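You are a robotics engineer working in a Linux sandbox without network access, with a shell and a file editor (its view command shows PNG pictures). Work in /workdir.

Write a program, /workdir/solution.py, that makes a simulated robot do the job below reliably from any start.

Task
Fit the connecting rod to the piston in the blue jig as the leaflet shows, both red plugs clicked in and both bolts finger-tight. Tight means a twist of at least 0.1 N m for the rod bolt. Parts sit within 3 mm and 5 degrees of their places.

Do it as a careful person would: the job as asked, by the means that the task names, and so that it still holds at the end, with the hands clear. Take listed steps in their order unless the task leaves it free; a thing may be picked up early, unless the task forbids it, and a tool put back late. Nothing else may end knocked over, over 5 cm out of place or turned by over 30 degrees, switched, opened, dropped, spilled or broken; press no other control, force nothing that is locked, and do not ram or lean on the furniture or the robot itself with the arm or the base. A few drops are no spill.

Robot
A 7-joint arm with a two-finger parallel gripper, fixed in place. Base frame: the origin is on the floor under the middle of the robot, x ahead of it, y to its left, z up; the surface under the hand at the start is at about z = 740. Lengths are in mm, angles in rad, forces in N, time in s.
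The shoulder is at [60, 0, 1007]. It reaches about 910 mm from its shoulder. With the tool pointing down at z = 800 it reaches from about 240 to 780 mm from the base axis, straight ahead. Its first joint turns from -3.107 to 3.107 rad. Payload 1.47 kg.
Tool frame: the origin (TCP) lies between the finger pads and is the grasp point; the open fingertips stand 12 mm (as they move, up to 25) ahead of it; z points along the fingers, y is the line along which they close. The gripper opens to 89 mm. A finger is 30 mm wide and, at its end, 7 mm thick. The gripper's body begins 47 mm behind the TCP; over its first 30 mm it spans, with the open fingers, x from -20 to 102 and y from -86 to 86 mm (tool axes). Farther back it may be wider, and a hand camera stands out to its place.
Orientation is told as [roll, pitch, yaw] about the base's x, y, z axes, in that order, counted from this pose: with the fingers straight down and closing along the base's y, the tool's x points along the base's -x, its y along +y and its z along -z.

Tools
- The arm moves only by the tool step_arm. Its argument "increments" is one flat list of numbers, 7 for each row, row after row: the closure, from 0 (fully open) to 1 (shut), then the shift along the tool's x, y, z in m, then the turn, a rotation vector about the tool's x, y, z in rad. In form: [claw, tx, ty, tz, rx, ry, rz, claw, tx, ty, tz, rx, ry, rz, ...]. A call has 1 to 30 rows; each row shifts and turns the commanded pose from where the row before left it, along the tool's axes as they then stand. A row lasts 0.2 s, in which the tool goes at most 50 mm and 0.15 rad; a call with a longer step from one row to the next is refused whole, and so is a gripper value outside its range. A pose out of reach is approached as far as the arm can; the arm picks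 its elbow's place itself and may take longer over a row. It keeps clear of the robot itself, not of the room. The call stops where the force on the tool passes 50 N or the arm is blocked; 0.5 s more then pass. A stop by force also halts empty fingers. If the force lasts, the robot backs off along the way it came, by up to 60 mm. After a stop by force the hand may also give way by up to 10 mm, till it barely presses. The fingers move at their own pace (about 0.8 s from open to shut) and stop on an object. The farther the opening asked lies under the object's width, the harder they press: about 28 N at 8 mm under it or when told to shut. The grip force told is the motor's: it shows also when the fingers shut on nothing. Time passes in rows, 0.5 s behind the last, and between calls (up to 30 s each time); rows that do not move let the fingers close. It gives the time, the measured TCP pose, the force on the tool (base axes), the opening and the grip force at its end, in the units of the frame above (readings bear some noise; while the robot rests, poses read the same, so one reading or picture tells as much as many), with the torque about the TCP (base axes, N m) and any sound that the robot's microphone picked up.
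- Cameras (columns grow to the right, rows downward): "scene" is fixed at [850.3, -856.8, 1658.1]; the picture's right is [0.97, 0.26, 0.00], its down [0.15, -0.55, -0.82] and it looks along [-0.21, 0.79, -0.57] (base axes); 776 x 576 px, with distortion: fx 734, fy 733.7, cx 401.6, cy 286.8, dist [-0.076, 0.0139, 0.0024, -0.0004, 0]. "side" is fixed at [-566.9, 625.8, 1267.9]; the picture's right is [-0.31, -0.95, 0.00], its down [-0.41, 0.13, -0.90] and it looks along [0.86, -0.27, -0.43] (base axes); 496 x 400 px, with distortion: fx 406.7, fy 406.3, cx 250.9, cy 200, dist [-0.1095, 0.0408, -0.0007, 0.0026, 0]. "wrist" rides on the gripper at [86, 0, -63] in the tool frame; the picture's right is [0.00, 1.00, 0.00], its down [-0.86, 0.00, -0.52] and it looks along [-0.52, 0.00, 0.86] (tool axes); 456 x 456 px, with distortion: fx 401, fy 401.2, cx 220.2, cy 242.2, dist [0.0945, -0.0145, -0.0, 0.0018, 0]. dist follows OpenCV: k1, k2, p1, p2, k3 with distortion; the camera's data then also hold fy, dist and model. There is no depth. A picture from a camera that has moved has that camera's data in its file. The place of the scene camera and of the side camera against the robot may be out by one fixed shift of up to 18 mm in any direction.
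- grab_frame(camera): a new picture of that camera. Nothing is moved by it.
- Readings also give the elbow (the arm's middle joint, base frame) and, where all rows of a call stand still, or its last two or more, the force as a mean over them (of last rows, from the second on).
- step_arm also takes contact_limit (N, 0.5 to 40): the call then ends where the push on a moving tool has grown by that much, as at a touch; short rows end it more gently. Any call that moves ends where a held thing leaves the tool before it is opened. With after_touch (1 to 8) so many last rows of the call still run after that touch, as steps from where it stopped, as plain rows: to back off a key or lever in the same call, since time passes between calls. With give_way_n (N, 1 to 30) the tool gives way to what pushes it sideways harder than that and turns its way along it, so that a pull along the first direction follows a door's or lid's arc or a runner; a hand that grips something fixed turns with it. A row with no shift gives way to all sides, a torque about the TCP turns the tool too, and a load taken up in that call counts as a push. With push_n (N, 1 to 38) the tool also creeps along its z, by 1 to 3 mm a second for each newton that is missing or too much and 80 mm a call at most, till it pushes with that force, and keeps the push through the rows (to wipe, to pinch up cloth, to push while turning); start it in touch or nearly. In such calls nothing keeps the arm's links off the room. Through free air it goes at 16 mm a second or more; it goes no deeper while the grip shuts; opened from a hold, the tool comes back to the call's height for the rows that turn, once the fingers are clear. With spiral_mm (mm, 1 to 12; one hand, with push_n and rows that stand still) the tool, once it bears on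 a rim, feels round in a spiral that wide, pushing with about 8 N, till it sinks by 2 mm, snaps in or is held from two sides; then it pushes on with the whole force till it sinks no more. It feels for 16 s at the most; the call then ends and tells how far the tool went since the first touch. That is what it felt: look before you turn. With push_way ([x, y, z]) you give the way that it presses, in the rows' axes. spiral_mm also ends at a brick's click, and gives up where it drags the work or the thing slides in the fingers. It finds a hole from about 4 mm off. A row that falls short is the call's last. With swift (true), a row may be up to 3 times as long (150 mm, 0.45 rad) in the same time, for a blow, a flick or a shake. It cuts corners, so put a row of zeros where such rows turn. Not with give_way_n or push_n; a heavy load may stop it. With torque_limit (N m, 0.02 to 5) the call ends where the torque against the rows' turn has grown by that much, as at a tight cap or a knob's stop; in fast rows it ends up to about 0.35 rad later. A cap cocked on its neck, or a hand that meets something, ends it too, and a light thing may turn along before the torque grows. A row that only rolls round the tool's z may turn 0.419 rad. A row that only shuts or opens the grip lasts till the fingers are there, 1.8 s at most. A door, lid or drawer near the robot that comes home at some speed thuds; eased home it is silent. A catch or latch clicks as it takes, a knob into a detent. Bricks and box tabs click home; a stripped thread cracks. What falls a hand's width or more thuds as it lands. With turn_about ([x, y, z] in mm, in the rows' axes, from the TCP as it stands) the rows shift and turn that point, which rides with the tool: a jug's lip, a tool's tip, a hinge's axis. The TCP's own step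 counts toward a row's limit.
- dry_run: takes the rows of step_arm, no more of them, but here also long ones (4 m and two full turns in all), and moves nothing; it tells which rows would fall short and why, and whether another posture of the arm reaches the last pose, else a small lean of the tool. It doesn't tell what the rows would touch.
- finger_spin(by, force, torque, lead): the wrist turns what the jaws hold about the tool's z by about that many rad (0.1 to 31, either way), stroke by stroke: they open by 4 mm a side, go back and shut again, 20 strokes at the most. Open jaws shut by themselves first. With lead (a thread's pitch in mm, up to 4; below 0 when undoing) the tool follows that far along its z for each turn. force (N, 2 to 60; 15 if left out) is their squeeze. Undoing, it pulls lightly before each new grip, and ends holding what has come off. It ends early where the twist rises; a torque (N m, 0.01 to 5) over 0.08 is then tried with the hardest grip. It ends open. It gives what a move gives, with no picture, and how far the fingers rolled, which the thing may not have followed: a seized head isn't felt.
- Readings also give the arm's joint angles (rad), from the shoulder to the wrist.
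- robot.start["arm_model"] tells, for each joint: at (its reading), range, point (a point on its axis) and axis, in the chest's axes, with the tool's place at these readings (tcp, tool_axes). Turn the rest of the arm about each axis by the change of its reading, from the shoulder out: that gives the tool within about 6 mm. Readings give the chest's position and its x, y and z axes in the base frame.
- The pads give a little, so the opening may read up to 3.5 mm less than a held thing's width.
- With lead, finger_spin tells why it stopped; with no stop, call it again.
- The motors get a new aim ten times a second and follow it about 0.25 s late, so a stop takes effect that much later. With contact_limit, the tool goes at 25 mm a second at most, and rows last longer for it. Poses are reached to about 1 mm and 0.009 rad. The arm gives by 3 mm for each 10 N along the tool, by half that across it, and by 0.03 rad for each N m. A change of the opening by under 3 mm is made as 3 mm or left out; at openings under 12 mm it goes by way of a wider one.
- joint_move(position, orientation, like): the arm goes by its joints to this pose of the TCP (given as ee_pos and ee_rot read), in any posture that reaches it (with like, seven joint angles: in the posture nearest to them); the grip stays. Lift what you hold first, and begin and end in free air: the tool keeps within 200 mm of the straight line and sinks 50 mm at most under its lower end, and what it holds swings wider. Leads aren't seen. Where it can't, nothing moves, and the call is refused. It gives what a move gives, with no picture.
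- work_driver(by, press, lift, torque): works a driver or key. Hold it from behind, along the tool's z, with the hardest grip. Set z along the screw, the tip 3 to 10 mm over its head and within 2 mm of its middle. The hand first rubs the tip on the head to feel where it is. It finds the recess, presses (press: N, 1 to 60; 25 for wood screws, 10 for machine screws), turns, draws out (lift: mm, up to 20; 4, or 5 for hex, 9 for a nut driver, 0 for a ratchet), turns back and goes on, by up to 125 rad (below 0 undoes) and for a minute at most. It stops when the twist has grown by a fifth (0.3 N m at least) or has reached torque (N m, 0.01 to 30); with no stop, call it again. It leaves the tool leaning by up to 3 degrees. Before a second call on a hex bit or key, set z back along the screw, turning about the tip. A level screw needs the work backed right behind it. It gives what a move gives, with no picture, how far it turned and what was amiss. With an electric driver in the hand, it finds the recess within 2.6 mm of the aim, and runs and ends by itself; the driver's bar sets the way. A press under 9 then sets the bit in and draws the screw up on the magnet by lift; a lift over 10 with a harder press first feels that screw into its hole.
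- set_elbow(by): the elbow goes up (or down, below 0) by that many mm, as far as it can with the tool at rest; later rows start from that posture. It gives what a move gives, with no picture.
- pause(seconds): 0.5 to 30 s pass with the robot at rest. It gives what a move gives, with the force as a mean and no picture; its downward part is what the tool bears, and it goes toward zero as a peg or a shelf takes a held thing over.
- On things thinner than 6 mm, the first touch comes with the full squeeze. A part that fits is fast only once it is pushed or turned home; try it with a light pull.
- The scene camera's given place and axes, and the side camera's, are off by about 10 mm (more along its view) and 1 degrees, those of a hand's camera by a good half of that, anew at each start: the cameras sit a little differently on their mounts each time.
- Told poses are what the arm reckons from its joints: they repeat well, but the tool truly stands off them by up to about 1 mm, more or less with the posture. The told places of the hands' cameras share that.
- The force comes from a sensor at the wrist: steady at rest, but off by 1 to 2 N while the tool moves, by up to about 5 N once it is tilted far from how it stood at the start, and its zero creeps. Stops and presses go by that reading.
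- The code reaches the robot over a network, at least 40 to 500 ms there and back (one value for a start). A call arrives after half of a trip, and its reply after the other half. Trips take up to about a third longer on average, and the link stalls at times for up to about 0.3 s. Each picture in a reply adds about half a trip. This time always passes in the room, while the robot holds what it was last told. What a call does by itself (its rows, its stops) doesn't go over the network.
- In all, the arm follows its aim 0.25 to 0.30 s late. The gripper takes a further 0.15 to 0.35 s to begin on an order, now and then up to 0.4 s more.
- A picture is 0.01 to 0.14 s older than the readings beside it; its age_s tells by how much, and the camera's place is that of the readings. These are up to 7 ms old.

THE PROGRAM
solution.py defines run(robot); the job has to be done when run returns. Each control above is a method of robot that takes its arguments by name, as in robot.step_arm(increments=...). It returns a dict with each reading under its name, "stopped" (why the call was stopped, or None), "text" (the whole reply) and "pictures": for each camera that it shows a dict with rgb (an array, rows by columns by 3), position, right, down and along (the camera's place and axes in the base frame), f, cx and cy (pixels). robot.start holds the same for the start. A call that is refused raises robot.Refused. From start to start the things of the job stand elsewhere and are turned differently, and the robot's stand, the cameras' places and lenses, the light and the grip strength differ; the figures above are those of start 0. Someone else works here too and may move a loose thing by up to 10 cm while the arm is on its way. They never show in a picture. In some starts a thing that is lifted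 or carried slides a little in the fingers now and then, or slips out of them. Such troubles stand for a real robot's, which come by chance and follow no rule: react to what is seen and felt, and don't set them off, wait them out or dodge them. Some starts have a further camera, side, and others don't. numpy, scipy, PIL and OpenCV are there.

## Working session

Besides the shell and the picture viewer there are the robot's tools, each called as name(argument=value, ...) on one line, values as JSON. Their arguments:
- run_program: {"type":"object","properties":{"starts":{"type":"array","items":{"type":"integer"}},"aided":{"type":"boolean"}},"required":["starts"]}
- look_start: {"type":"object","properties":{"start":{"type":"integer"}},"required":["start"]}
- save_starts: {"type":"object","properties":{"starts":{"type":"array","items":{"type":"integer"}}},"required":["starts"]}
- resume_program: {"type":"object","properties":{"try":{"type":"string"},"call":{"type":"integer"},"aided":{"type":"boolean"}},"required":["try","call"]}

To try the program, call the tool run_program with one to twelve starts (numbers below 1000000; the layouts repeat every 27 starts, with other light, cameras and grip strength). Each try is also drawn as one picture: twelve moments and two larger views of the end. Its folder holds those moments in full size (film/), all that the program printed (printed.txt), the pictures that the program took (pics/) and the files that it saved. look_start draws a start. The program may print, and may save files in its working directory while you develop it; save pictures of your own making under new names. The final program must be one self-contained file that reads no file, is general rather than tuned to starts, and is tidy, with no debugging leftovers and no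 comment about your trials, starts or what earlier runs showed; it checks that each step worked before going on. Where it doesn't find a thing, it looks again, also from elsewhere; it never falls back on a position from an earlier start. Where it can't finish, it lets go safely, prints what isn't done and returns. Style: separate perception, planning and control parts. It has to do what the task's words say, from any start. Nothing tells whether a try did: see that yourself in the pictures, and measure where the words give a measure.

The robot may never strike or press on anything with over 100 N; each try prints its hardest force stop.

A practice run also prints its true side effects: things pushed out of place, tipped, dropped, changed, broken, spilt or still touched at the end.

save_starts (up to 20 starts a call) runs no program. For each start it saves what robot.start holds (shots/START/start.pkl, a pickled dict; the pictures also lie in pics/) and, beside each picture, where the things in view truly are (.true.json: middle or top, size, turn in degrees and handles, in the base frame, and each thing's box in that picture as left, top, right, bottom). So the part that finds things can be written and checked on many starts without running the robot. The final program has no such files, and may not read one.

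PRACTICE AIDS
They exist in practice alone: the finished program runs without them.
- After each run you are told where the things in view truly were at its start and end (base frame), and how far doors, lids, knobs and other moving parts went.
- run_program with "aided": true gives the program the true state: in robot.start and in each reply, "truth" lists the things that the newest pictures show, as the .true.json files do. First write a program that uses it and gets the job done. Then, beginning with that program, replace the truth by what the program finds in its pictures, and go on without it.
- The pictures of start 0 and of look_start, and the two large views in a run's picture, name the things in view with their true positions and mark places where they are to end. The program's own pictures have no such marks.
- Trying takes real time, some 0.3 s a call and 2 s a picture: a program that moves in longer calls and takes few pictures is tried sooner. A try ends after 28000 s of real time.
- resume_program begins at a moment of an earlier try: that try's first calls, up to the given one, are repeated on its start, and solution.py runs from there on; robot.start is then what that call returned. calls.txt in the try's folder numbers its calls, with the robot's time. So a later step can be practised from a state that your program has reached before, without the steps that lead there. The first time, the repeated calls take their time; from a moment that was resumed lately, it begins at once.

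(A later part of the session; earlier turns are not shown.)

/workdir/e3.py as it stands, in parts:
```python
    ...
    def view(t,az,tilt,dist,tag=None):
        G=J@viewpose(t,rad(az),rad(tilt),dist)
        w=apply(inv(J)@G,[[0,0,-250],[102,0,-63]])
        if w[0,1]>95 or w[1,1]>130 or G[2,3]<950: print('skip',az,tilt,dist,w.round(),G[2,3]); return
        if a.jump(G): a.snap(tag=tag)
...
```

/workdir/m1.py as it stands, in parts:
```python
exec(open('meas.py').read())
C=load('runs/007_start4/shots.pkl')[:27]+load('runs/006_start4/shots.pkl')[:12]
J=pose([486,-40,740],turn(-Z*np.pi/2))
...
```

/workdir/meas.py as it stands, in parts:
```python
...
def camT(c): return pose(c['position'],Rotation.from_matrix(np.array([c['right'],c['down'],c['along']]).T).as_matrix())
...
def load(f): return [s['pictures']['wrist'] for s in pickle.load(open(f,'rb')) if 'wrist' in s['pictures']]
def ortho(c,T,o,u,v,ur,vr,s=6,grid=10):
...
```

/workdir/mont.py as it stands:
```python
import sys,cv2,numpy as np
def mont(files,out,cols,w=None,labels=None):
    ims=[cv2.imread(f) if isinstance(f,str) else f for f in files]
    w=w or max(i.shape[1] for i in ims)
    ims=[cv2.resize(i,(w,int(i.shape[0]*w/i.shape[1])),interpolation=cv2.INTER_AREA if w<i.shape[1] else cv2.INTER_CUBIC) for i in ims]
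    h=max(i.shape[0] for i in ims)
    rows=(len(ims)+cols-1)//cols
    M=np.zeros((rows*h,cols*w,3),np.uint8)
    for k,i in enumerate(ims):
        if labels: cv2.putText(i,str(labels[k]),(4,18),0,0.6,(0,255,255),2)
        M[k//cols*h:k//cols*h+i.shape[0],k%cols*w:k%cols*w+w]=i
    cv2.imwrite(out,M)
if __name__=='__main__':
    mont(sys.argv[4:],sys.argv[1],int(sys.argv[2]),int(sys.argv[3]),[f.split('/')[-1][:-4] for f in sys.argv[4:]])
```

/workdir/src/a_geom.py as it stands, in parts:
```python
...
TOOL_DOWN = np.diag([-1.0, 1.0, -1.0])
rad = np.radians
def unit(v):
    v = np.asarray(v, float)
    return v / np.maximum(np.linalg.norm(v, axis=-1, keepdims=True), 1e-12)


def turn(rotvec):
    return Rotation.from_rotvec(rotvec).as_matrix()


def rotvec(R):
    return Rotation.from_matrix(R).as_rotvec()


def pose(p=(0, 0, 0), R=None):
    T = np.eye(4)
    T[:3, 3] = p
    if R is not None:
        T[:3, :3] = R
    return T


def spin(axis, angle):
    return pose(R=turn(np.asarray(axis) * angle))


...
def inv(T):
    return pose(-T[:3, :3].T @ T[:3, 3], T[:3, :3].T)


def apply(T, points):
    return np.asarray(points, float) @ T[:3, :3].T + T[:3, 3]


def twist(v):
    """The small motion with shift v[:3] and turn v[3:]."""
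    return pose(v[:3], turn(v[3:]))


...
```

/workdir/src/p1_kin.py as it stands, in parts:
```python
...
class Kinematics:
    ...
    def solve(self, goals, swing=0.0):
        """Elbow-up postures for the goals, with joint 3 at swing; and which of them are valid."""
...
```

```bash
cd /workdir; cat > m2.py <<'E'
exec(open('meas.py').read())
C=load('runs/007_start4/shots.pkl')+load('runs/006_start4/shots.pkl')
D=np.load('D4.npy'); J=pose([486,-40,740],turn(-Z*np.pi/2))@pose([-.9,-1.4,0])
TT=[inv(J)@camT(c)@D for c in C]
def O(i,*a,**k):
    im=ortho(C[i],TT[i],*a,**k); cv2.putText(im,'#%d'%i,(30,40),0,.8,(255,255,255),2); return im
if __name__=='__main__':
    mont([c['rgb'][::-1,::-1,::-1].copy() for c in C[:32]],'v/a.png',8,250,range(32))
    for i,T in enumerate(TT[:27]): print(i,T[:3,3].round(),end='; ')
E
python3 m2.py
```

```text
0 [ -61. -107.  296.]; 1 [-100. -174.  254.]; 2 [-106.  -62.  297.]; 3 [-174. -100.  254.]; 4 [-124.    1.  296.]; 5 [-201.    1.  255.]; 6 [-107.   63.  297.]; 7 [-46.  28. 336.]; 8 [-62. 109. 296.]; 9 [-26.  47. 335.]; 10 [ -0.  55. 335.]; 11 [ 62. 109. 296.]; 12 [ 27.  48. 336.]; 13 [108.  64. 297.]; 14 [175. 103. 254.]; 15 [125.   2. 296.]; 16 [203.   2. 255.]; 17 [108. -60. 297.]; 18 [176. -99. 255.]; 19 [  63. -106.  296.]; 20 [ 102. -174.  255.]; 21 [ 213. -126.  306.]; 22 [274. -19. 306.]; 23 [149. 105. 306.]; 24 [151.  32. 325.]; 25 [ 26. -20. 306.]; 26 [ 26. -20. 306.]; 
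```

View /workdir/v/a.png

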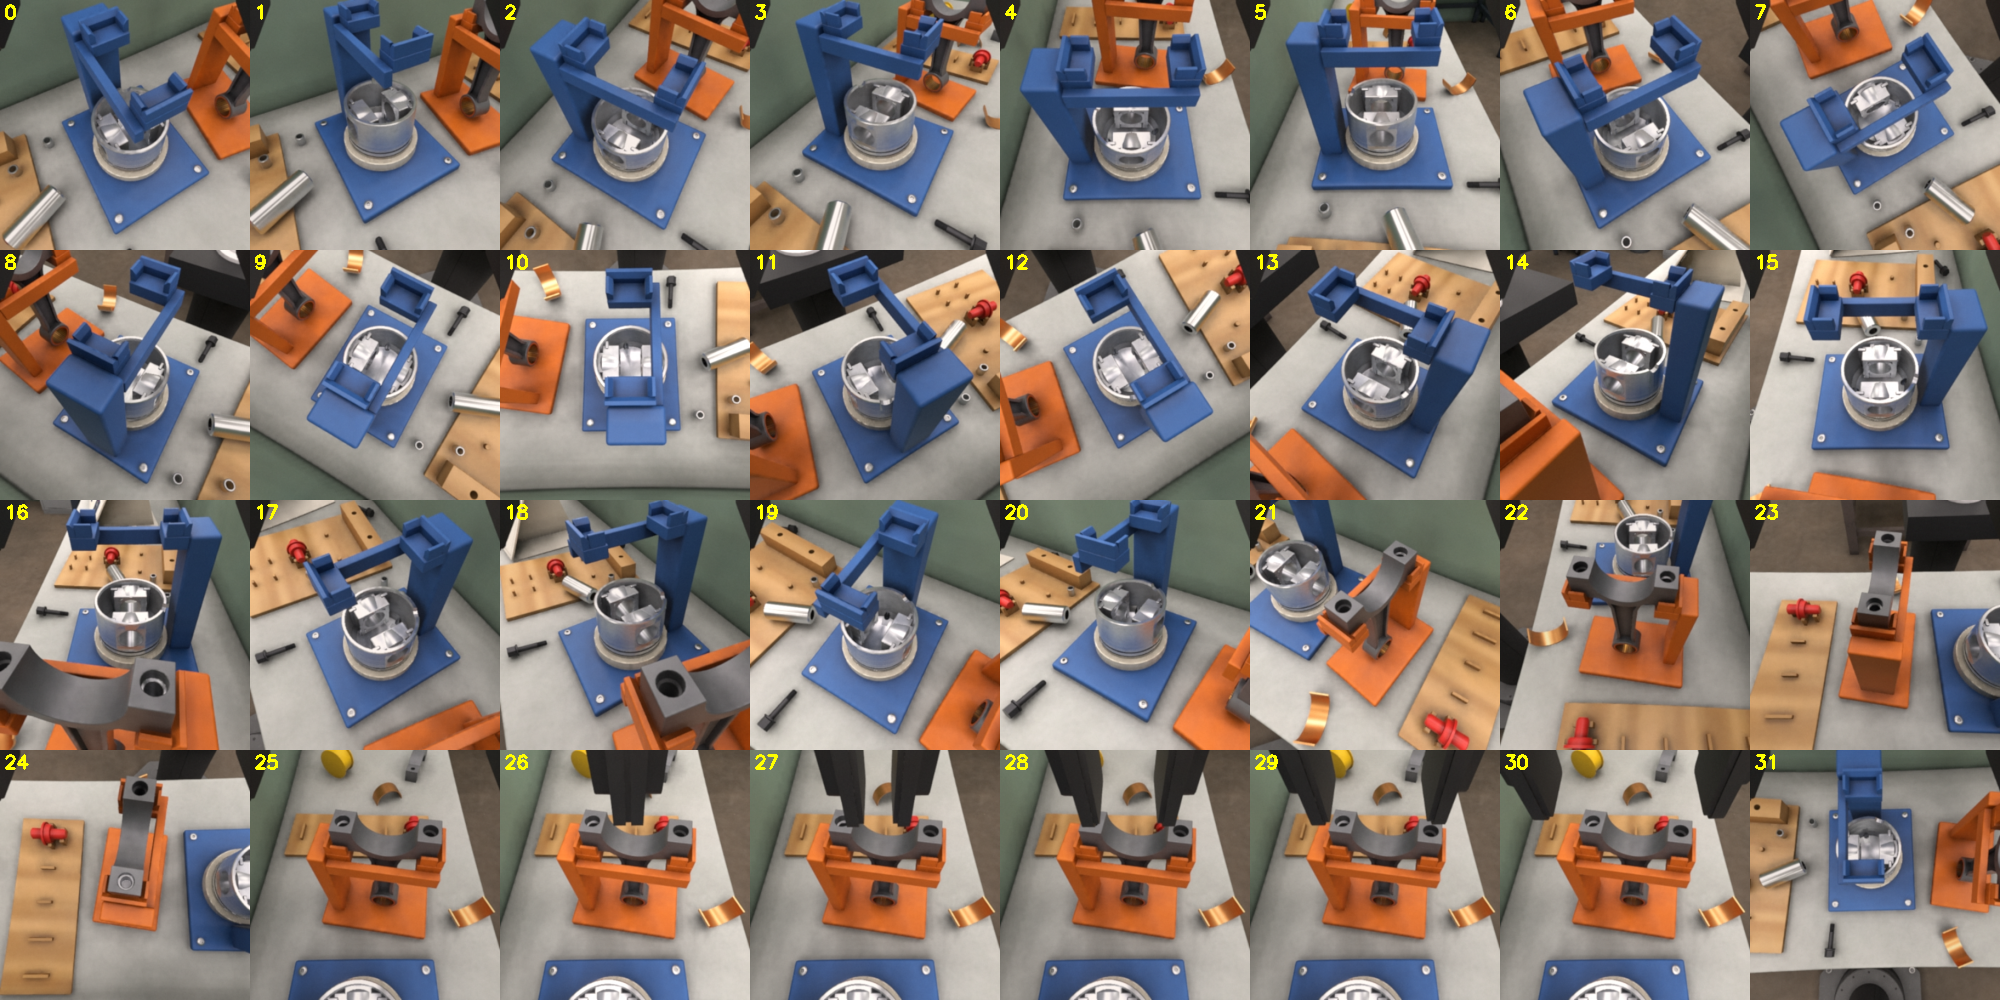

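```bash
cd /workdir; cat > m3.py <<'E'
exec(open('m2.py').read().split("if __name__")[0])
ims=[O(15,[17,0,0],Y,Z,(-65,95),(125,200),6),O(16,[17,0,0],Y,Z,(-65,95),(125,200),6),
O(4,[-22,0,0],Y,Z,(-65,95),(125,200),6),O(5,[-22,0,0],Y,Z,(-65,95),(125,200),6),
O(10,[0,0,165],Y,-X,(-65,95),(-37,38),6),O(31,[0,0,165],Y,-X,(-65,95),(-37,38),6)]
mont(ims,'v/a.png',2)
E
python3 m3.py
```

```text
(no output)
```

View /workdir/v/a.png

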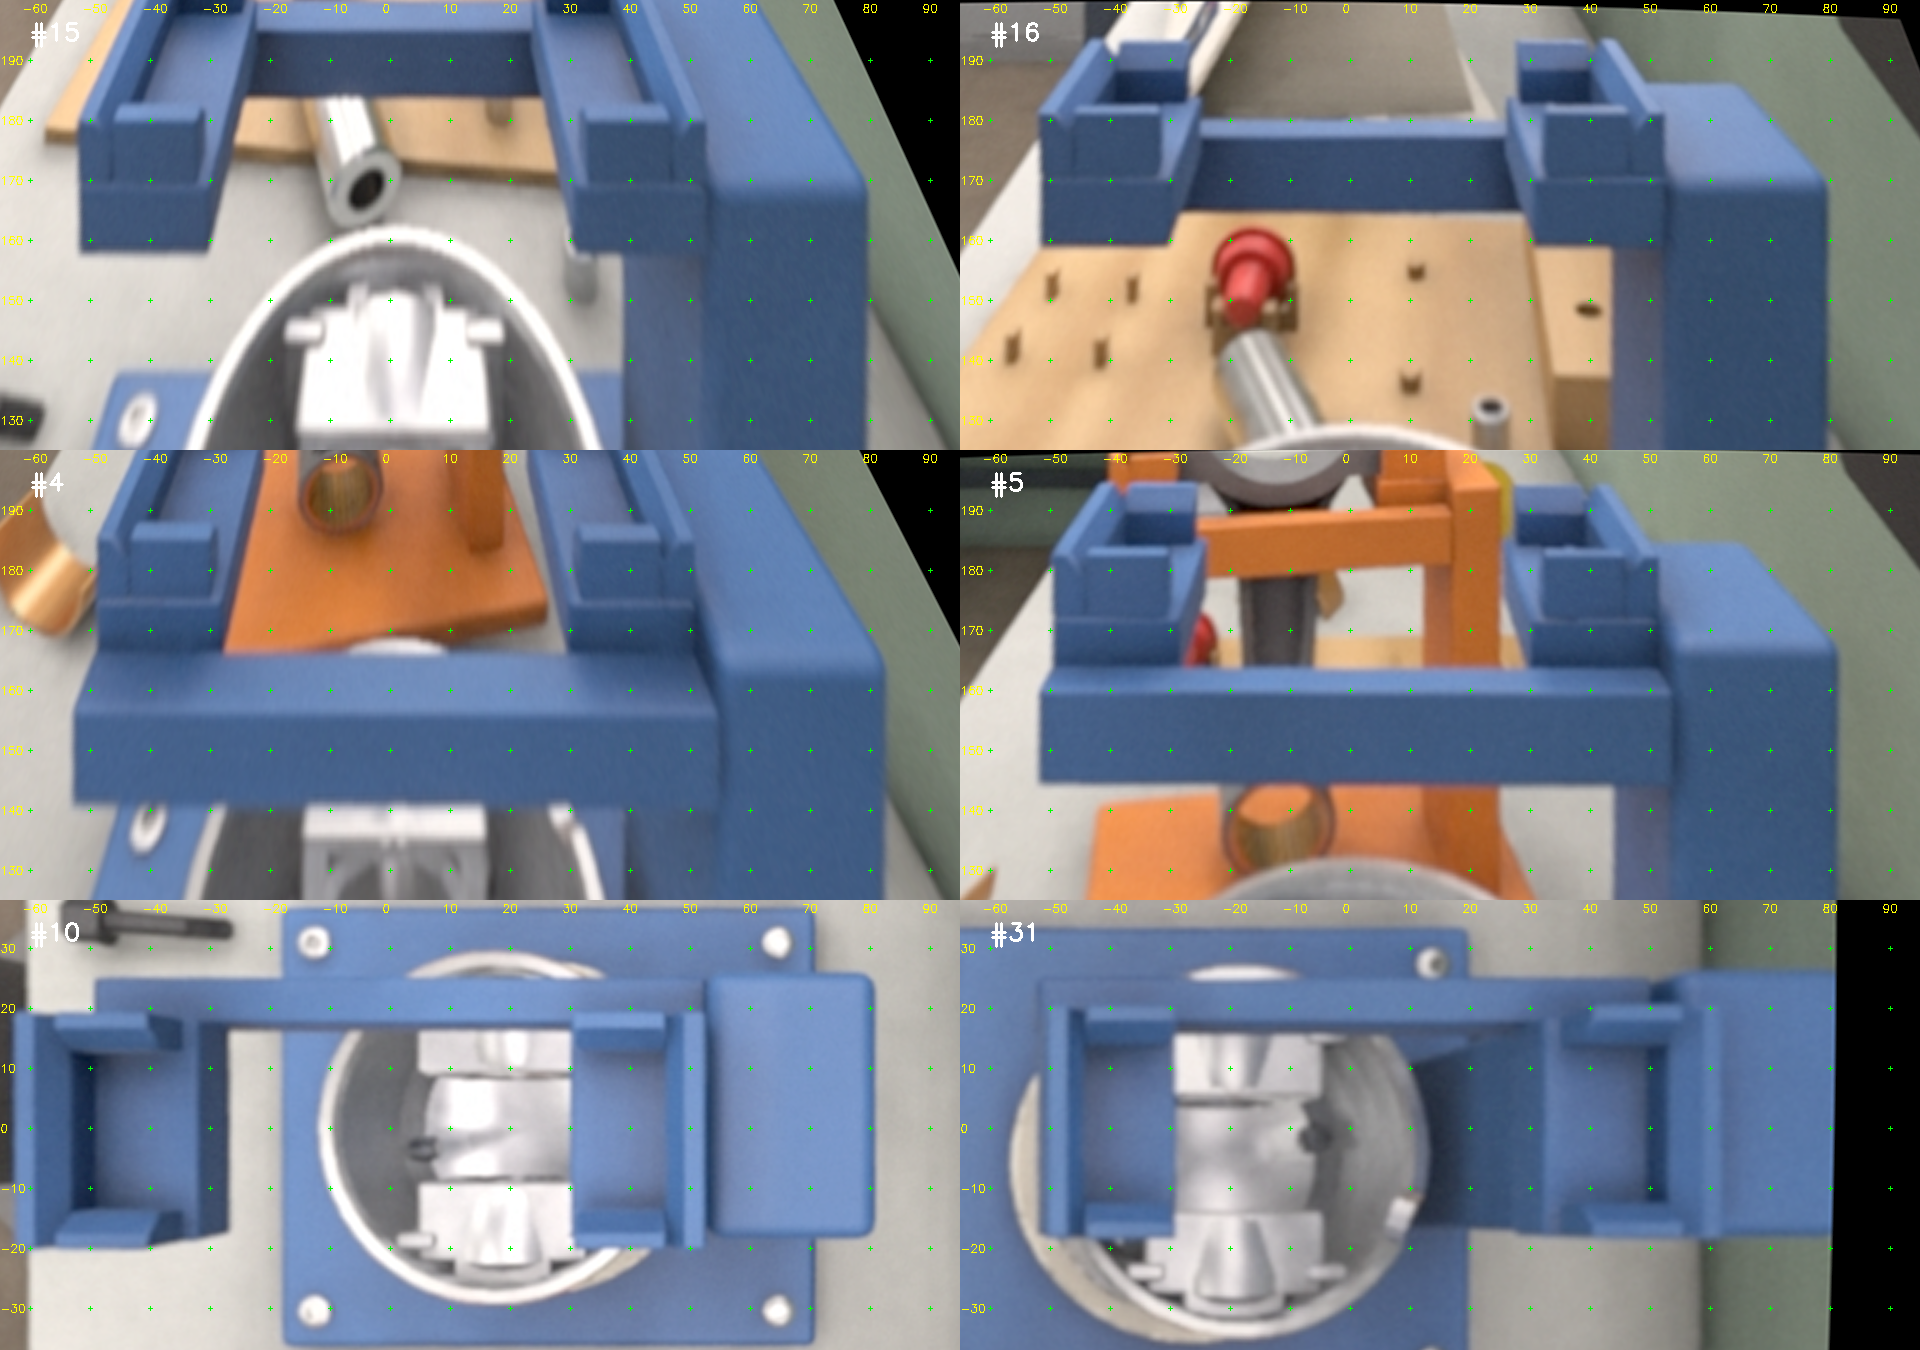

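```bash
cd /workdir; cat > src/b_mesh.py <<'E'
class Mesh:
    """Triangles of a thing, and points along the edges that may show in a picture."""

    def __init__(self, solids, marks=(), spacing=2.0):
        self.triangles = np.concatenate(solids)
        self.normals = self._normals(self.triangles)
        edges = np.concatenate([self._edges(s) for s in solids] + list(marks))
        a, b, first, second = edges.transpose(1, 0, 2)
        length = np.linalg.norm(b - a, axis=1)
        counts = np.maximum(1, np.round(length / spacing)).astype(int)
        which = np.repeat(np.arange(len(edges)), counts)
        share = np.concatenate([(np.arange(n) + 0.5) / n for n in counts])
        self.points = a[which] + share[:, None] * (b - a)[which]
        self.tangents = unit(b - a)[which]
        self.lengths = (length / counts)[which]
        self.sides = np.stack([first, second])[:, which]
        bend = np.sum(first * second, axis=1)
        self.sharp = ((bend < math.cos(rad(28))) | (bend > 0.99999))[which]
        corners = self.triangles.reshape(-1, 3)
        self.corners = np.unique(corners.round(3), axis=0)
        self.middle = (corners.min(0) + corners.max(0)) / 2
        self.radius = np.linalg.norm(corners - self.middle, axis=1).max()

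    @staticmethod
    def _normals(t):
        return unit(np.cross(t[:, 1] - t[:, 0], t[:, 2] - t[:, 0]))

    @classmethod
    def _edges(cls, triangles):
        """Rows of: both ends of an edge and the normals of its two faces."""
        seen, edges = {}, []
        for corners, normal in zip(triangles, cls._normals(triangles)):
            keys = [tuple(c) for c in corners.round(4) + 0.0]
            for i, j in ((0, 1), (1, 2), (2, 0)):
                other = seen.get((keys[j], keys[i]))
                seen[keys[i], keys[j]] = normal
                if other is not None and np.dot(other, normal) < 0.9999:
                    edges.append([corners[i], corners[j], normal, other])
        return np.array(edges)


def prism(outline, x0, x1):
    """Solid between x0 and x1 whose (y, z) outline runs anticlockwise."""
    def left_of(a, b, c):
        return (b[0] - a[0]) * (c[1] - a[1]) - (b[1] - a[1]) * (c[0] - a[0])

    ring = [tuple(p) for p in outline]
    faces = []
    for a, b in zip(ring, ring[1:] + ring[:1]):
        faces += [[(x0, *a), (x0, *b), (x1, *b)], [(x0, *a), (x1, *b), (x1, *a)]]
    while len(ring) > 2:
        for i in range(len(ring)):
            ear = a, b, c = ring[i - 2], ring[i - 1], ring[i]
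            if left_of(a, b, c) > 1e-9 and not any(
                    min(left_of(a, b, p), left_of(b, c, p), left_of(c, a, p)) > -1e-9
                    for p in ring if p not in ear):
                break
        faces += [[(x1, *a), (x1, *b), (x1, *c)], [(x0, *c), (x0, *b), (x0, *a)]]
        del ring[i - 1]
    return np.array(faces, float)


def block(xs, ys, zs):
    (y0, y1), (z0, z1) = sorted(ys), sorted(zs)
    return prism([(y0, z0), (y1, z0), (y1, z1), (y0, z1)], *sorted(xs))


def lathe(profile, facets=24):
    """Solid turned about z whose (radius, z) profile runs anticlockwise."""
    angles = np.arange(facets + 1) % facets * 2 * np.pi / facets
    rings = [np.column_stack([r * np.cos(angles), r * np.sin(angles), z + 0 * angles])
             for r, z in profile]
    faces = []
    for i, (low, high) in enumerate(zip(rings, rings[1:])):
        if profile[i][0] > 0:
            faces.append(np.stack([low[:-1], low[1:], high[1:]], 1))
        if profile[i + 1][0] > 0:
            faces.append(np.stack([low[:-1], high[1:], high[:-1]], 1))
    return np.concatenate(faces)


def tube(inner, outer, z0, z1, facets=24):
    return lathe([(inner, z0), (outer, z0), (outer, z1), (inner, z1), (inner, z0)], facets)


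def arc(radius, start, end, steps=12, centre=(0, 0)):
    angles = np.linspace(start, end, steps + 1)
    return [(centre[0] + radius * math.cos(a), centre[1] + radius * math.sin(a)) for a in angles]


def hole_mark(centre, radius, T=np.eye(4)):
    """The rim of a hole in a face that looks along z, as edges of a Mesh."""
    rim = apply(T, [(*p, centre[2]) for p in arc(radius, 0, 2 * np.pi, 20, centre)])
    normals = np.tile(T[:3, 2], (len(rim) - 1, 1))
    return np.stack([rim[:-1], rim[1:], normals, normals], 1)


Z_TO_X = spin(Y, np.pi / 2)


E
cat > src/d1_view.py <<'E'
# ======================================================================================
# Perception
# ======================================================================================

class View:
    """One picture, with its lens and the place of its camera."""

    def __init__(self, picture, tool=None, opening=None):
        self.rgb = picture["rgb"]
        self.focal = np.array([picture["f"], picture.get("fy", picture["f"])])
        self.centre = np.array([picture["cx"], picture["cy"]])
        self.dist = np.array(picture.get("dist", np.zeros(5)), float)
        self.size = np.array(self.rgb.shape[1::-1])
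        axes = np.array([picture["right"], picture["down"], picture["along"]]).T
        self.told = pose(picture["position"], Rotation.from_matrix(axes).as_matrix())
        self.T = self.told
        self.tool, self.opening = tool, opening
        self._gradients = None

    @property
    def position(self):
        return self.T[:3, 3]

    @property
    def gradients(self):
        if self._gradients is None:
            smooth = cv2.GaussianBlur(self.rgb.astype(np.float32), (0, 0), 0.7)
            self._gradients = [cv2.Scharr(smooth, -1, *d, scale=1 / 32) for d in ((1, 0), (0, 1))]
        return self._gradients

    def pixels(self, local):
        """Pixels of points that are given in the camera's frame."""
        flat = np.clip(local[..., :2] / np.maximum(local[..., 2:], 1.0), -1.3, 1.3)
        x, y = flat[..., 0], flat[..., 1]
        k1, k2, p1, p2 = self.dist[:4]
        rr = x * x + y * y
        gain = 1 + rr * (k1 + rr * k2)
        bent = np.stack([x * gain + 2 * p1 * x * y + p2 * (rr + 2 * x * x),
                         y * gain + 2 * p2 * x * y + p1 * (rr + 2 * y * y)], -1)
        return bent * self.focal + self.centre

    def project(self, points):
        return self.pixels(apply(inv(self.T), points))

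    def within(self, uv, border=2):
        return np.all((uv >= border) & (uv <= self.size - 1 - border), axis=-1)

    def rays(self, uv):
        uv = np.asarray(uv, float)
        flat = cv2.undistortPoints(((uv - self.centre) / self.focal).reshape(-1, 1, 2), np.eye(3), self.dist)
        return np.insert(flat.reshape(uv.shape), 2, 1, axis=-1) @ self.T[:3, :3].T

    def on_level(self, uv, z):
        rays = self.rays(uv)
        return self.position + rays * (z - self.position[2]) / np.minimum(rays[..., 2:], -1e-3)

    def silhouette(self, bodies):
        mask = np.zeros(self.rgb.shape[:2], np.uint8)
        for body in bodies:
            local = apply(inv(self.T) @ body.T, body.mesh.triangles)
            local = local[(local[..., 2] > 5).all(1) & (np.linalg.det(local) < 0)]
            for corners in np.round(self.pixels(local) * 8).astype(np.int32):
                cv2.fillConvexPoly(mask, corners, 1, shift=3)
        return mask > 0

    def hidden(self, points, bodies, slack=0.8):
        """Which of the points lie behind one of the bodies."""
        rays = points - self.position
        hidden = np.zeros(len(points), bool)
        ranges = np.linalg.norm(rays, axis=1)
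        for body in bodies:
            middle = apply(body.T, body.mesh.middle) - self.position
            nearest = np.clip(rays @ middle / ranges ** 2, 0, 1)[:, None] * rays
            near = np.flatnonzero(~hidden & (np.linalg.norm(nearest - middle, axis=1) < body.mesh.radius))
            if not len(near):
                continue
            eye = apply(inv(body.T), self.position)
            corners = body.mesh.triangles - eye
            corners = corners[np.sum(corners[:, 0] * body.mesh.normals, axis=1) < 0]
            walls = np.cross(np.roll(corners, -1, axis=1), corners)
            volume = np.sum(walls[:, 0] * corners[:, 2], axis=1).astype(np.float32)
            local = (rays[near] @ body.T[:3, :3]).astype(np.float32)
            a, b, c = (local @ walls[:, i].T.astype(np.float32) for i in range(3))
            reach = (1 - slack / ranges[near, None]).astype(np.float32)
            hidden[near] = ((a > 0) & (b > 0) & (c > 0) & (volume < (a + b + c) * reach)).any(1)
        return hidden


def sample(image, uv):
    """Values of the image at the pixels uv, which have two leading axes."""
    return cv2.remap(image, uv.astype(np.float32), None, cv2.INTER_LINEAR, borderMode=cv2.BORDER_REPLICATE)


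class Body:
    """A mesh at a pose."""

    def __init__(self, mesh, T):
        self.mesh, self.T = mesh, T


class Outline:
    """The edge points of a body that a view shows, and the picture's edges near each."""

    def __init__(self, view, body, others=()):
        mesh = body.mesh
        eye = apply(inv(body.T), view.position)
        faces = np.sum(mesh.sides * (eye - mesh.points), axis=2) > 0
        index = np.flatnonzero((faces[0] != faces[1]) | (mesh.sharp & faces[0]))
        to_camera = inv(view.T) @ body.T
        index = index[view.within(view.pixels(apply(to_camera, mesh.points[index])), 3)]
        index = index[~view.hidden(apply(body.T, mesh.points[index]), [*others, body])]
        self.view, self.index = view, index
        self.contour = (faces[0] != faces[1])[index]
        self.points = apply(body.T, mesh.points[index])
        local = apply(to_camera, mesh.points[index])
        self.uv = view.pixels(local)
        slopes = np.stack([view.pixels(local + 0.01 * d) - self.uv for d in view.T[:3, :3]], 2) / 0.01
        along = np.einsum("nij,nj->ni", slopes, mesh.tangents[index] @ body.T[:3, :3].T)
        self.weights = np.minimum(np.linalg.norm(along, axis=1) * mesh.lengths[index], 12) / 4
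        self.normals = unit(along[:, ::-1] * [1, -1])
        self.pull = np.einsum("ni,nij->nj", self.normals, slopes)

    def search(self, reach, keep=4):
        """Offsets along the normals and strengths (0 to 1) of the best edges within reach."""
        if not len(self.uv):
            return np.zeros((0, keep)), np.zeros((0, keep))
        steps = np.arange(-math.ceil(reach) - 1, math.ceil(reach) + 2)
        uv = self.uv[:, None] + steps[:, None] * self.normals[:, None]
        gx, gy = (sample(g, uv) for g in self.view.gradients)
        nx, ny = self.normals.T[:, :, None, None]
        across = np.linalg.norm(gx * nx + gy * ny, axis=2)
        along = np.linalg.norm(gx * ny - gy * nx, axis=2)[:, 1:-1]
        before, peak, after = across[:, :-2], across[:, 1:-1], across[:, 2:]
        offsets = steps[1:-1] + 0.5 * (after - before) / np.maximum(2 * peak - before - after, 1e-3)
        clear = np.maximum(peak - 1.5 * along - 1.0, 0) * ((peak > before) & (peak >= after))
        best = np.argsort(-clear, axis=1)[:, :keep]
        clear = np.take_along_axis(clear, best, 1)
        return np.where(clear > 0, np.take_along_axis(offsets, best, 1), 99.0), clear / (clear + 6)

    def jacobian(self, pivot):
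        """Pixels along the normals for each shift of the body and each turn about pivot."""
        return np.column_stack([self.pull, np.cross(self.points - pivot, self.pull)])


def settle(J, offsets, strengths, weights, stiffness, bias, reach):
    """The step that lays most edge points on edges, matched softly and ever more strictly.

    stiffness and bias give the prior: the cost of a step s is s' stiffness s / 2 + bias' s.
    """
    step = np.zeros(J.shape[1])
    for sigma in np.geomspace(max(reach / 2, 0.8), 0.6, 9):
        misses = offsets - (J @ step)[:, None]
        odds = strengths * np.exp(-0.5 * (misses / sigma) ** 2)
        odds *= (weights / (odds.sum(1) + 0.25))[:, None] / sigma ** 2
        information = J.T @ (J * odds.sum(1)[:, None])
        step = np.linalg.solve(information + stiffness, J.T @ (odds * offsets).sum(1) - bias)
    return step, information


E
cat > fitdims.py <<'E'
# offline: refine model dimensions, body pose and camera mount from pictures
exec(''.join(open('src/%s.py'%n).read() for n in ('a_geom','b_mesh','d1_view')))
import pickle,time
from mont import mont
np.set_printoptions(precision=2,suppress=True,linewidth=170)
def views_of(f,D=np.eye(4)):
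    V=[]
    for s in pickle.load(open(f,'rb')):
        if 'wrist' in s['pictures']:
            d=s['pose']; v=View(s['pictures']['wrist'],pose(d['ee_pos'],Rotation.from_euler('xyz',d['ee_rot']).as_matrix()@TOOL_DOWN),d['opening']); v.T=v.told@D; v.tag=s.get('tag'); V.append(v)
    return V
def nearest_pts(m,m2,idx):
    if len(m.points)==len(m2.points): return m2.points[idx]-m.points[idx]
    return None
def fitdims(make,par,free,sets,D=None,others=lambda v:[],posesig=(5,5,5,.05,.05,.05),reaches=(5,3,2,2),perview=0,sig=3.):
    """sets: list of [T, views]"""
    par=dict(par); p0=dict(par)
    for reach in reaches:
        m=make(par); dm=[]
        for k in free:
            for e in (2e-3,-2e-3):
                m2=make({**par,k:par[k]+e})
                if len(m2.points)==len(m.points) and np.abs(m2.points-m.points).max()<.05: dm.append((m2.points-m.points)/e); break
            else: dm.append(0*m.points); print('stuck',k)
        dm=np.array(dm).reshape(len(free),len(m.points),3)
        nv=sum(len(s[1]) for s in sets); n=len(free)+6*len(sets)+6+(3*nv if perview else 0)
        Js=[];O=[];S=[];W=[]; iv=0
        for si,(T,views) in enumerate(sets):
            for v in views:
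                o=Outline(v,Body(m,T),others(v)); of,st=o.search(reach); Jm=np.zeros((len(of),n))
                Jm[:,:len(free)]=np.einsum('knj,nj->nk',dm[:,o.index]@T[:3,:3].T,o.pull)
                c=len(free)+6*si; Jm[:,c:c+6]=o.jacobian(T[:3,3]); c=len(free)+6*len(sets)
                if D is not None: Jm[:,c:c+6]=-(o.jacobian(v.position).reshape(-1,2,3)@v.T[:3,:3]).reshape(-1,6)
                if perview: Jm[:,c+6+3*iv:c+9+3*iv]=o.pull
                iv+=1; Js.append(Jm);O.append(of);S.append(st);W.append(o.weights)
        sg=np.r_[[sig]*len(free),list(posesig)*len(sets),[10]*3,[.03]*3,[perview]*(3*nv if perview else 0)]
        Jm,O,S,W=map(np.concatenate,(Js,O,S,W))
        step,H=settle(Jm,O,S,W,np.diag(1/sg**2),0,reach)
        for i,k in enumerate(free): par[k]+=step[i]
        for si,s in enumerate(sets):
            c=len(free)+6*si; s[0]=pose(s[0][:3,3]+step[c:c+3],turn(step[c+3:c+6])@s[0][:3,:3])
        c=len(free)+6*len(sets)
        if D is not None:
            D=D@twist(step[c:c+6])
            for s in sets:
                for v in s[1]: v.T=v.told@D
        miss=np.abs(O-(Jm@step)[:,None]); sc=(W*(S*(miss<.8)).max(1)).sum()/W.sum()
    sd=np.sqrt(np.diag(np.linalg.inv(H+np.diag(1/sg**2))))
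    print('score %.3f'%sc,' '.join('%s=%.2f(%.2f)'%(k,par[k],sd[i]) for i,k in enumerate(free)))
    for s in sets: print('  pose',s[0][:3,3],np.degrees(Rotation.from_matrix(s[0][:3,:3]).as_euler('xyz')))
    if perview: print('  perview rms',np.sqrt(np.mean(step[c+6:].reshape(-1,3)**2,0)))
    if D is not None: print('  D',D[:3,3],np.degrees(rotvec(D[:3,:3])))
    return par,D
def overlay(v,bodies,others=(),size=640,box=None,pad=12,draw=True):
    os_=[Outline(v,b,[*others,*[x for x in bodies if x is not b]]) for b in bodies]
    uv=np.concatenate([o.uv for o in os_]) if box is None else v.project(box)
    if not len(uv): return np.zeros((size,size,3),np.uint8)
    c=(uv.min(0)+uv.max(0))/2; r=(uv.max(0)-uv.min(0)).max()/2+pad; s=size/(2*r)
    M=np.array([[-s,0,size/2+s*c[0]],[0,-s,size/2+s*c[1]]])
    im=cv2.warpAffine(v.rgb[...,::-1].copy(),M,(size,size),flags=cv2.INTER_CUBIC); im=np.clip(255*(im/255.)**0.75,0,255).astype(np.uint8)
    if draw:
      for o in os_:
        for p in o.uv@M[:,:2].T+M[:,2]: cv2.circle(im,(int(p[0]*8),int(p[1]*8)),8,(0,255,0),-1,cv2.LINE_AA,3)
    return im
E
cat > m4.py <<'E'
exec(open('fitdims.py').read())
D=np.load('D4.npy'); V=views_of('runs/007_start4/shots.pkl',D); V6=views_of('runs/006_start4/shots.pkl',D)
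J=pose([486,-40,740],turn(-Z*np.pi/2))@pose([-.9,-1.4,0])
def head(p):
    S=[block((p['bx'],-p['w']),(-p['ye'],p['ye']),(p['bz0'],p['bz1']))]
    for s in (0,np.pi):
        S+=[apply(spin(Z,s),x) for x in [block((-p['w'],p['w']),(p['yi'],p['ye']),(p['lz0'],p['lz'])),
          prism([(p['yw'],p['lz']),(p['ye'],p['lz']),(p['ye'],p['top']),(p['yc'],p['top']),(p['yw'],p['zc'])],-p['w'],p['w'])]]
        for q in (1,-1):
            sw=prism([(p['xw'],p['lz']),(p['w'],p['lz']),(p['w'],p['top']),(p['xc'],p['top']),(p['xw'],p['zc'])],*sorted((q*p['sy0'],q*p['sy1'])))
            S.append(apply(spin(Z,s+q*np.pi/2),sw))
    return S
def make(p):
    S=[block((-p['px'],p['px']),(-p['py'],p['py']),(0,p['pz'])),block((p['qx0'],p['qx1']),(p['qy0'],p['qy1']),(p['pz'],p['qz'])),
       tube(p['ri'],p['ro'],p['pz'],p['rz'],32),tube(p['Pi'],p['Po'],p['pz'],p['Pz'],32)]+head(p)
    M=[hole_mark((a*58,b*73,p['sz']),p['sr']) for a in (1,-1) for b in (1,-1)]
    M+=[hole_mark((0,0,p['hx']),p['hr'],pose([0,0,p['hz']])@spin(Y,s*np.pi/2)) for s in (1,-1)]
    return Mesh(S,M,3)
par=dict(px=65,py=80,pz=12,qx0=-25,qx1=17,qy0=53,qy1=79,qz=170,ri=44,ro=49,rz=24,Pi=39,Po=43,Pz=88,bx=-25,w=17.3,ye=52,bz0=146,bz1=162,yi=30,lz0=160,lz=170.5,yw=46,top=181,yc=49,zc=177,xw=12.5,xc=15.5,sy0=32,sy1=46,sz=12.5,sr=4,hx=43,hr=13.5,hz=58)
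if __name__=='__main__':
    sets=[[J,V[:21]+V6[:9]]]
    par,D=fitdims(make,par,[k for k in par if k not in('Pz','hx')],sets,D,perview=.3,posesig=(1,1,1,.003,.003,.01))
    pickle.dump((par,D,sets[0][0]),open('jig4.pkl','wb'))
    b=Body(make(par),sets[0][0])
    mont([overlay(v,[b]) for v in (V[5],V[15],V[18],V[10],V6[2],V6[7])],'v/a.png',3)
E
time python3 m4.py
```

```text
stuck lz
score 0.506 px=69.41(0.02) py=84.62(0.03) pz=11.13(0.04) qx0=-24.95(0.02) qx1=17.18(0.02) qy0=52.58(0.02) qy1=79.43(0.03) qz=168.95(0.03) ri=42.94(0.02) ro=50.14(0.02) rz=26.67(0.05) Pi=39.30(0.02) Po=42.63(0.02) bx=-25.85(0.01) w=17.98(0.01) ye=51.80(0.02) bz0=146.58(0.03) bz1=161.47(0.03) yi=30.20(0.02) lz0=158.48(0.03) lz=170.27(0.03) yw=45.99(0.02) top=180.84(0.03) yc=48.95(0.02) zc=176.86(0.04) xw=12.55(0.01) xc=15.51(0.01) sy0=32.19(0.02) sy1=45.77(0.03) sz=13.36(0.06) sr=4.46(0.02) hr=15.05(0.11) hz=56.76(0.14)
  pose [484.76 -39.05 741.01] [ -0.11   0.08 -89.98]
  perview rms [0.21 0.16 0.43]
  D [-1.06  0.29 18.74] [0.41 0.62 0.38]
real	0m4.333s
user	0m6.461s
sys	0m0.553s
```

View /workdir/v/a.png

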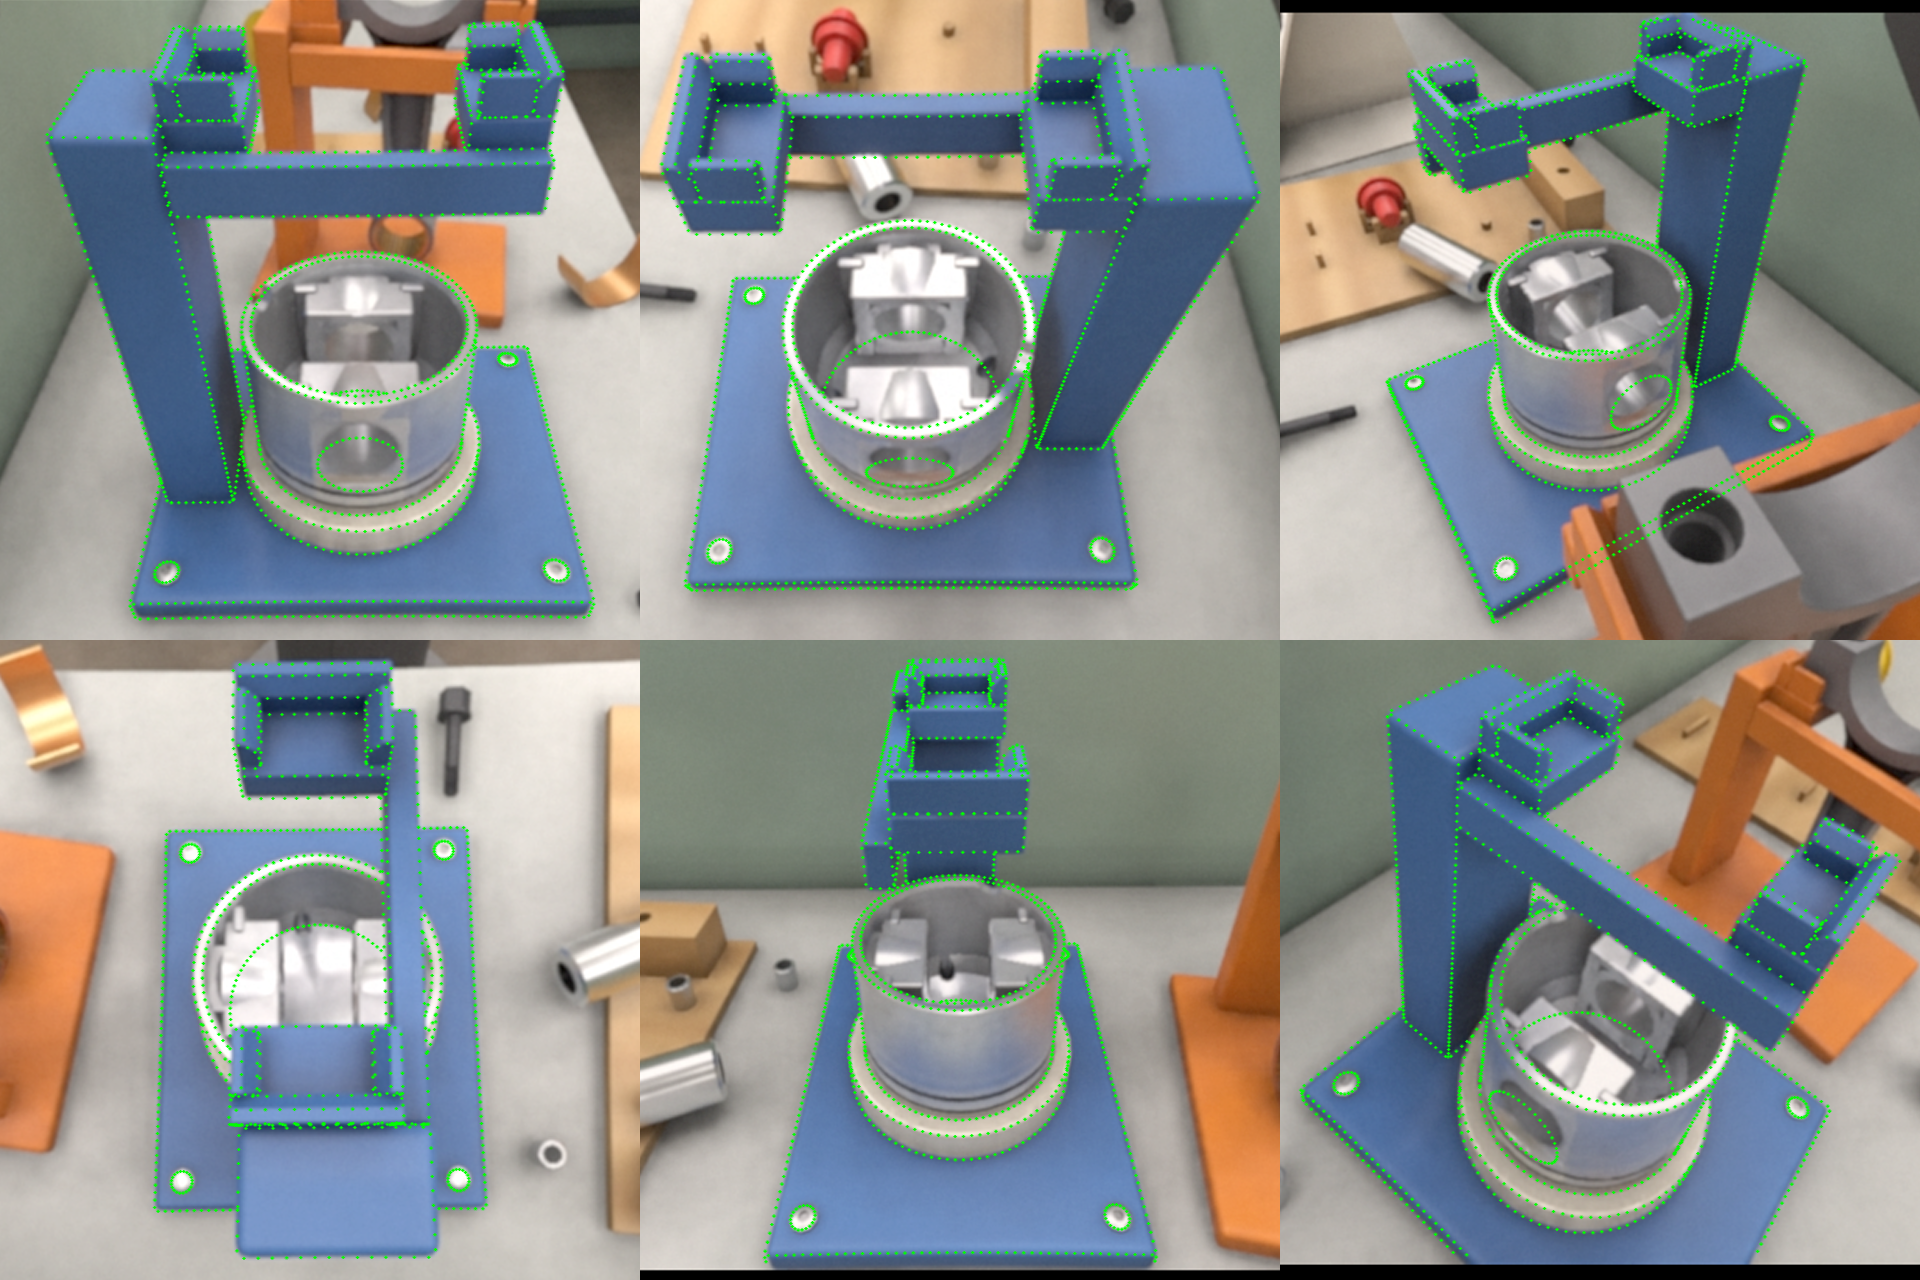

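```bash
cd /workdir; cat > m5.py <<'E'
exec(open('meas.py').read())
C=load('runs/007_start4/shots.pkl')+load('runs/006_start4/shots.pkl')
par,D,J=pickle.load(open('jig4.pkl','rb'))
S=pose([461-1,-188+1,740.5],turn(Z*rad(-99)))
def O(i,F,*a,**k):
    im=ortho(C[i],inv(F)@camT(C[i])@D,*a,**k); cv2.putText(im,'#%d'%i,(30,40),0,.8,(255,255,255),2); return im
ims=[O(42,S,[12,0,0],Y,Z,(-65,85),(-5,180),4.2),O(22,S,[12,0,0],Y,Z,(-65,85),(-5,180),4.2),O(40,S,[0,0,168],X,Y,(-37,38),(-46,46.5),8.4),
 O(5,J,[-41,0,0],Y,Z,(-37,38),(25,95),8.4),O(38,J,[-41,0,0],Y,Z,(-37,38),(25,95),8.4),O(10,J,[0,0,78],X,Y,(-45,45),(-42,42),7)]
mont(ims,'v/a.png',3)
E
python3 m5.py
```

```text
(no output)
```

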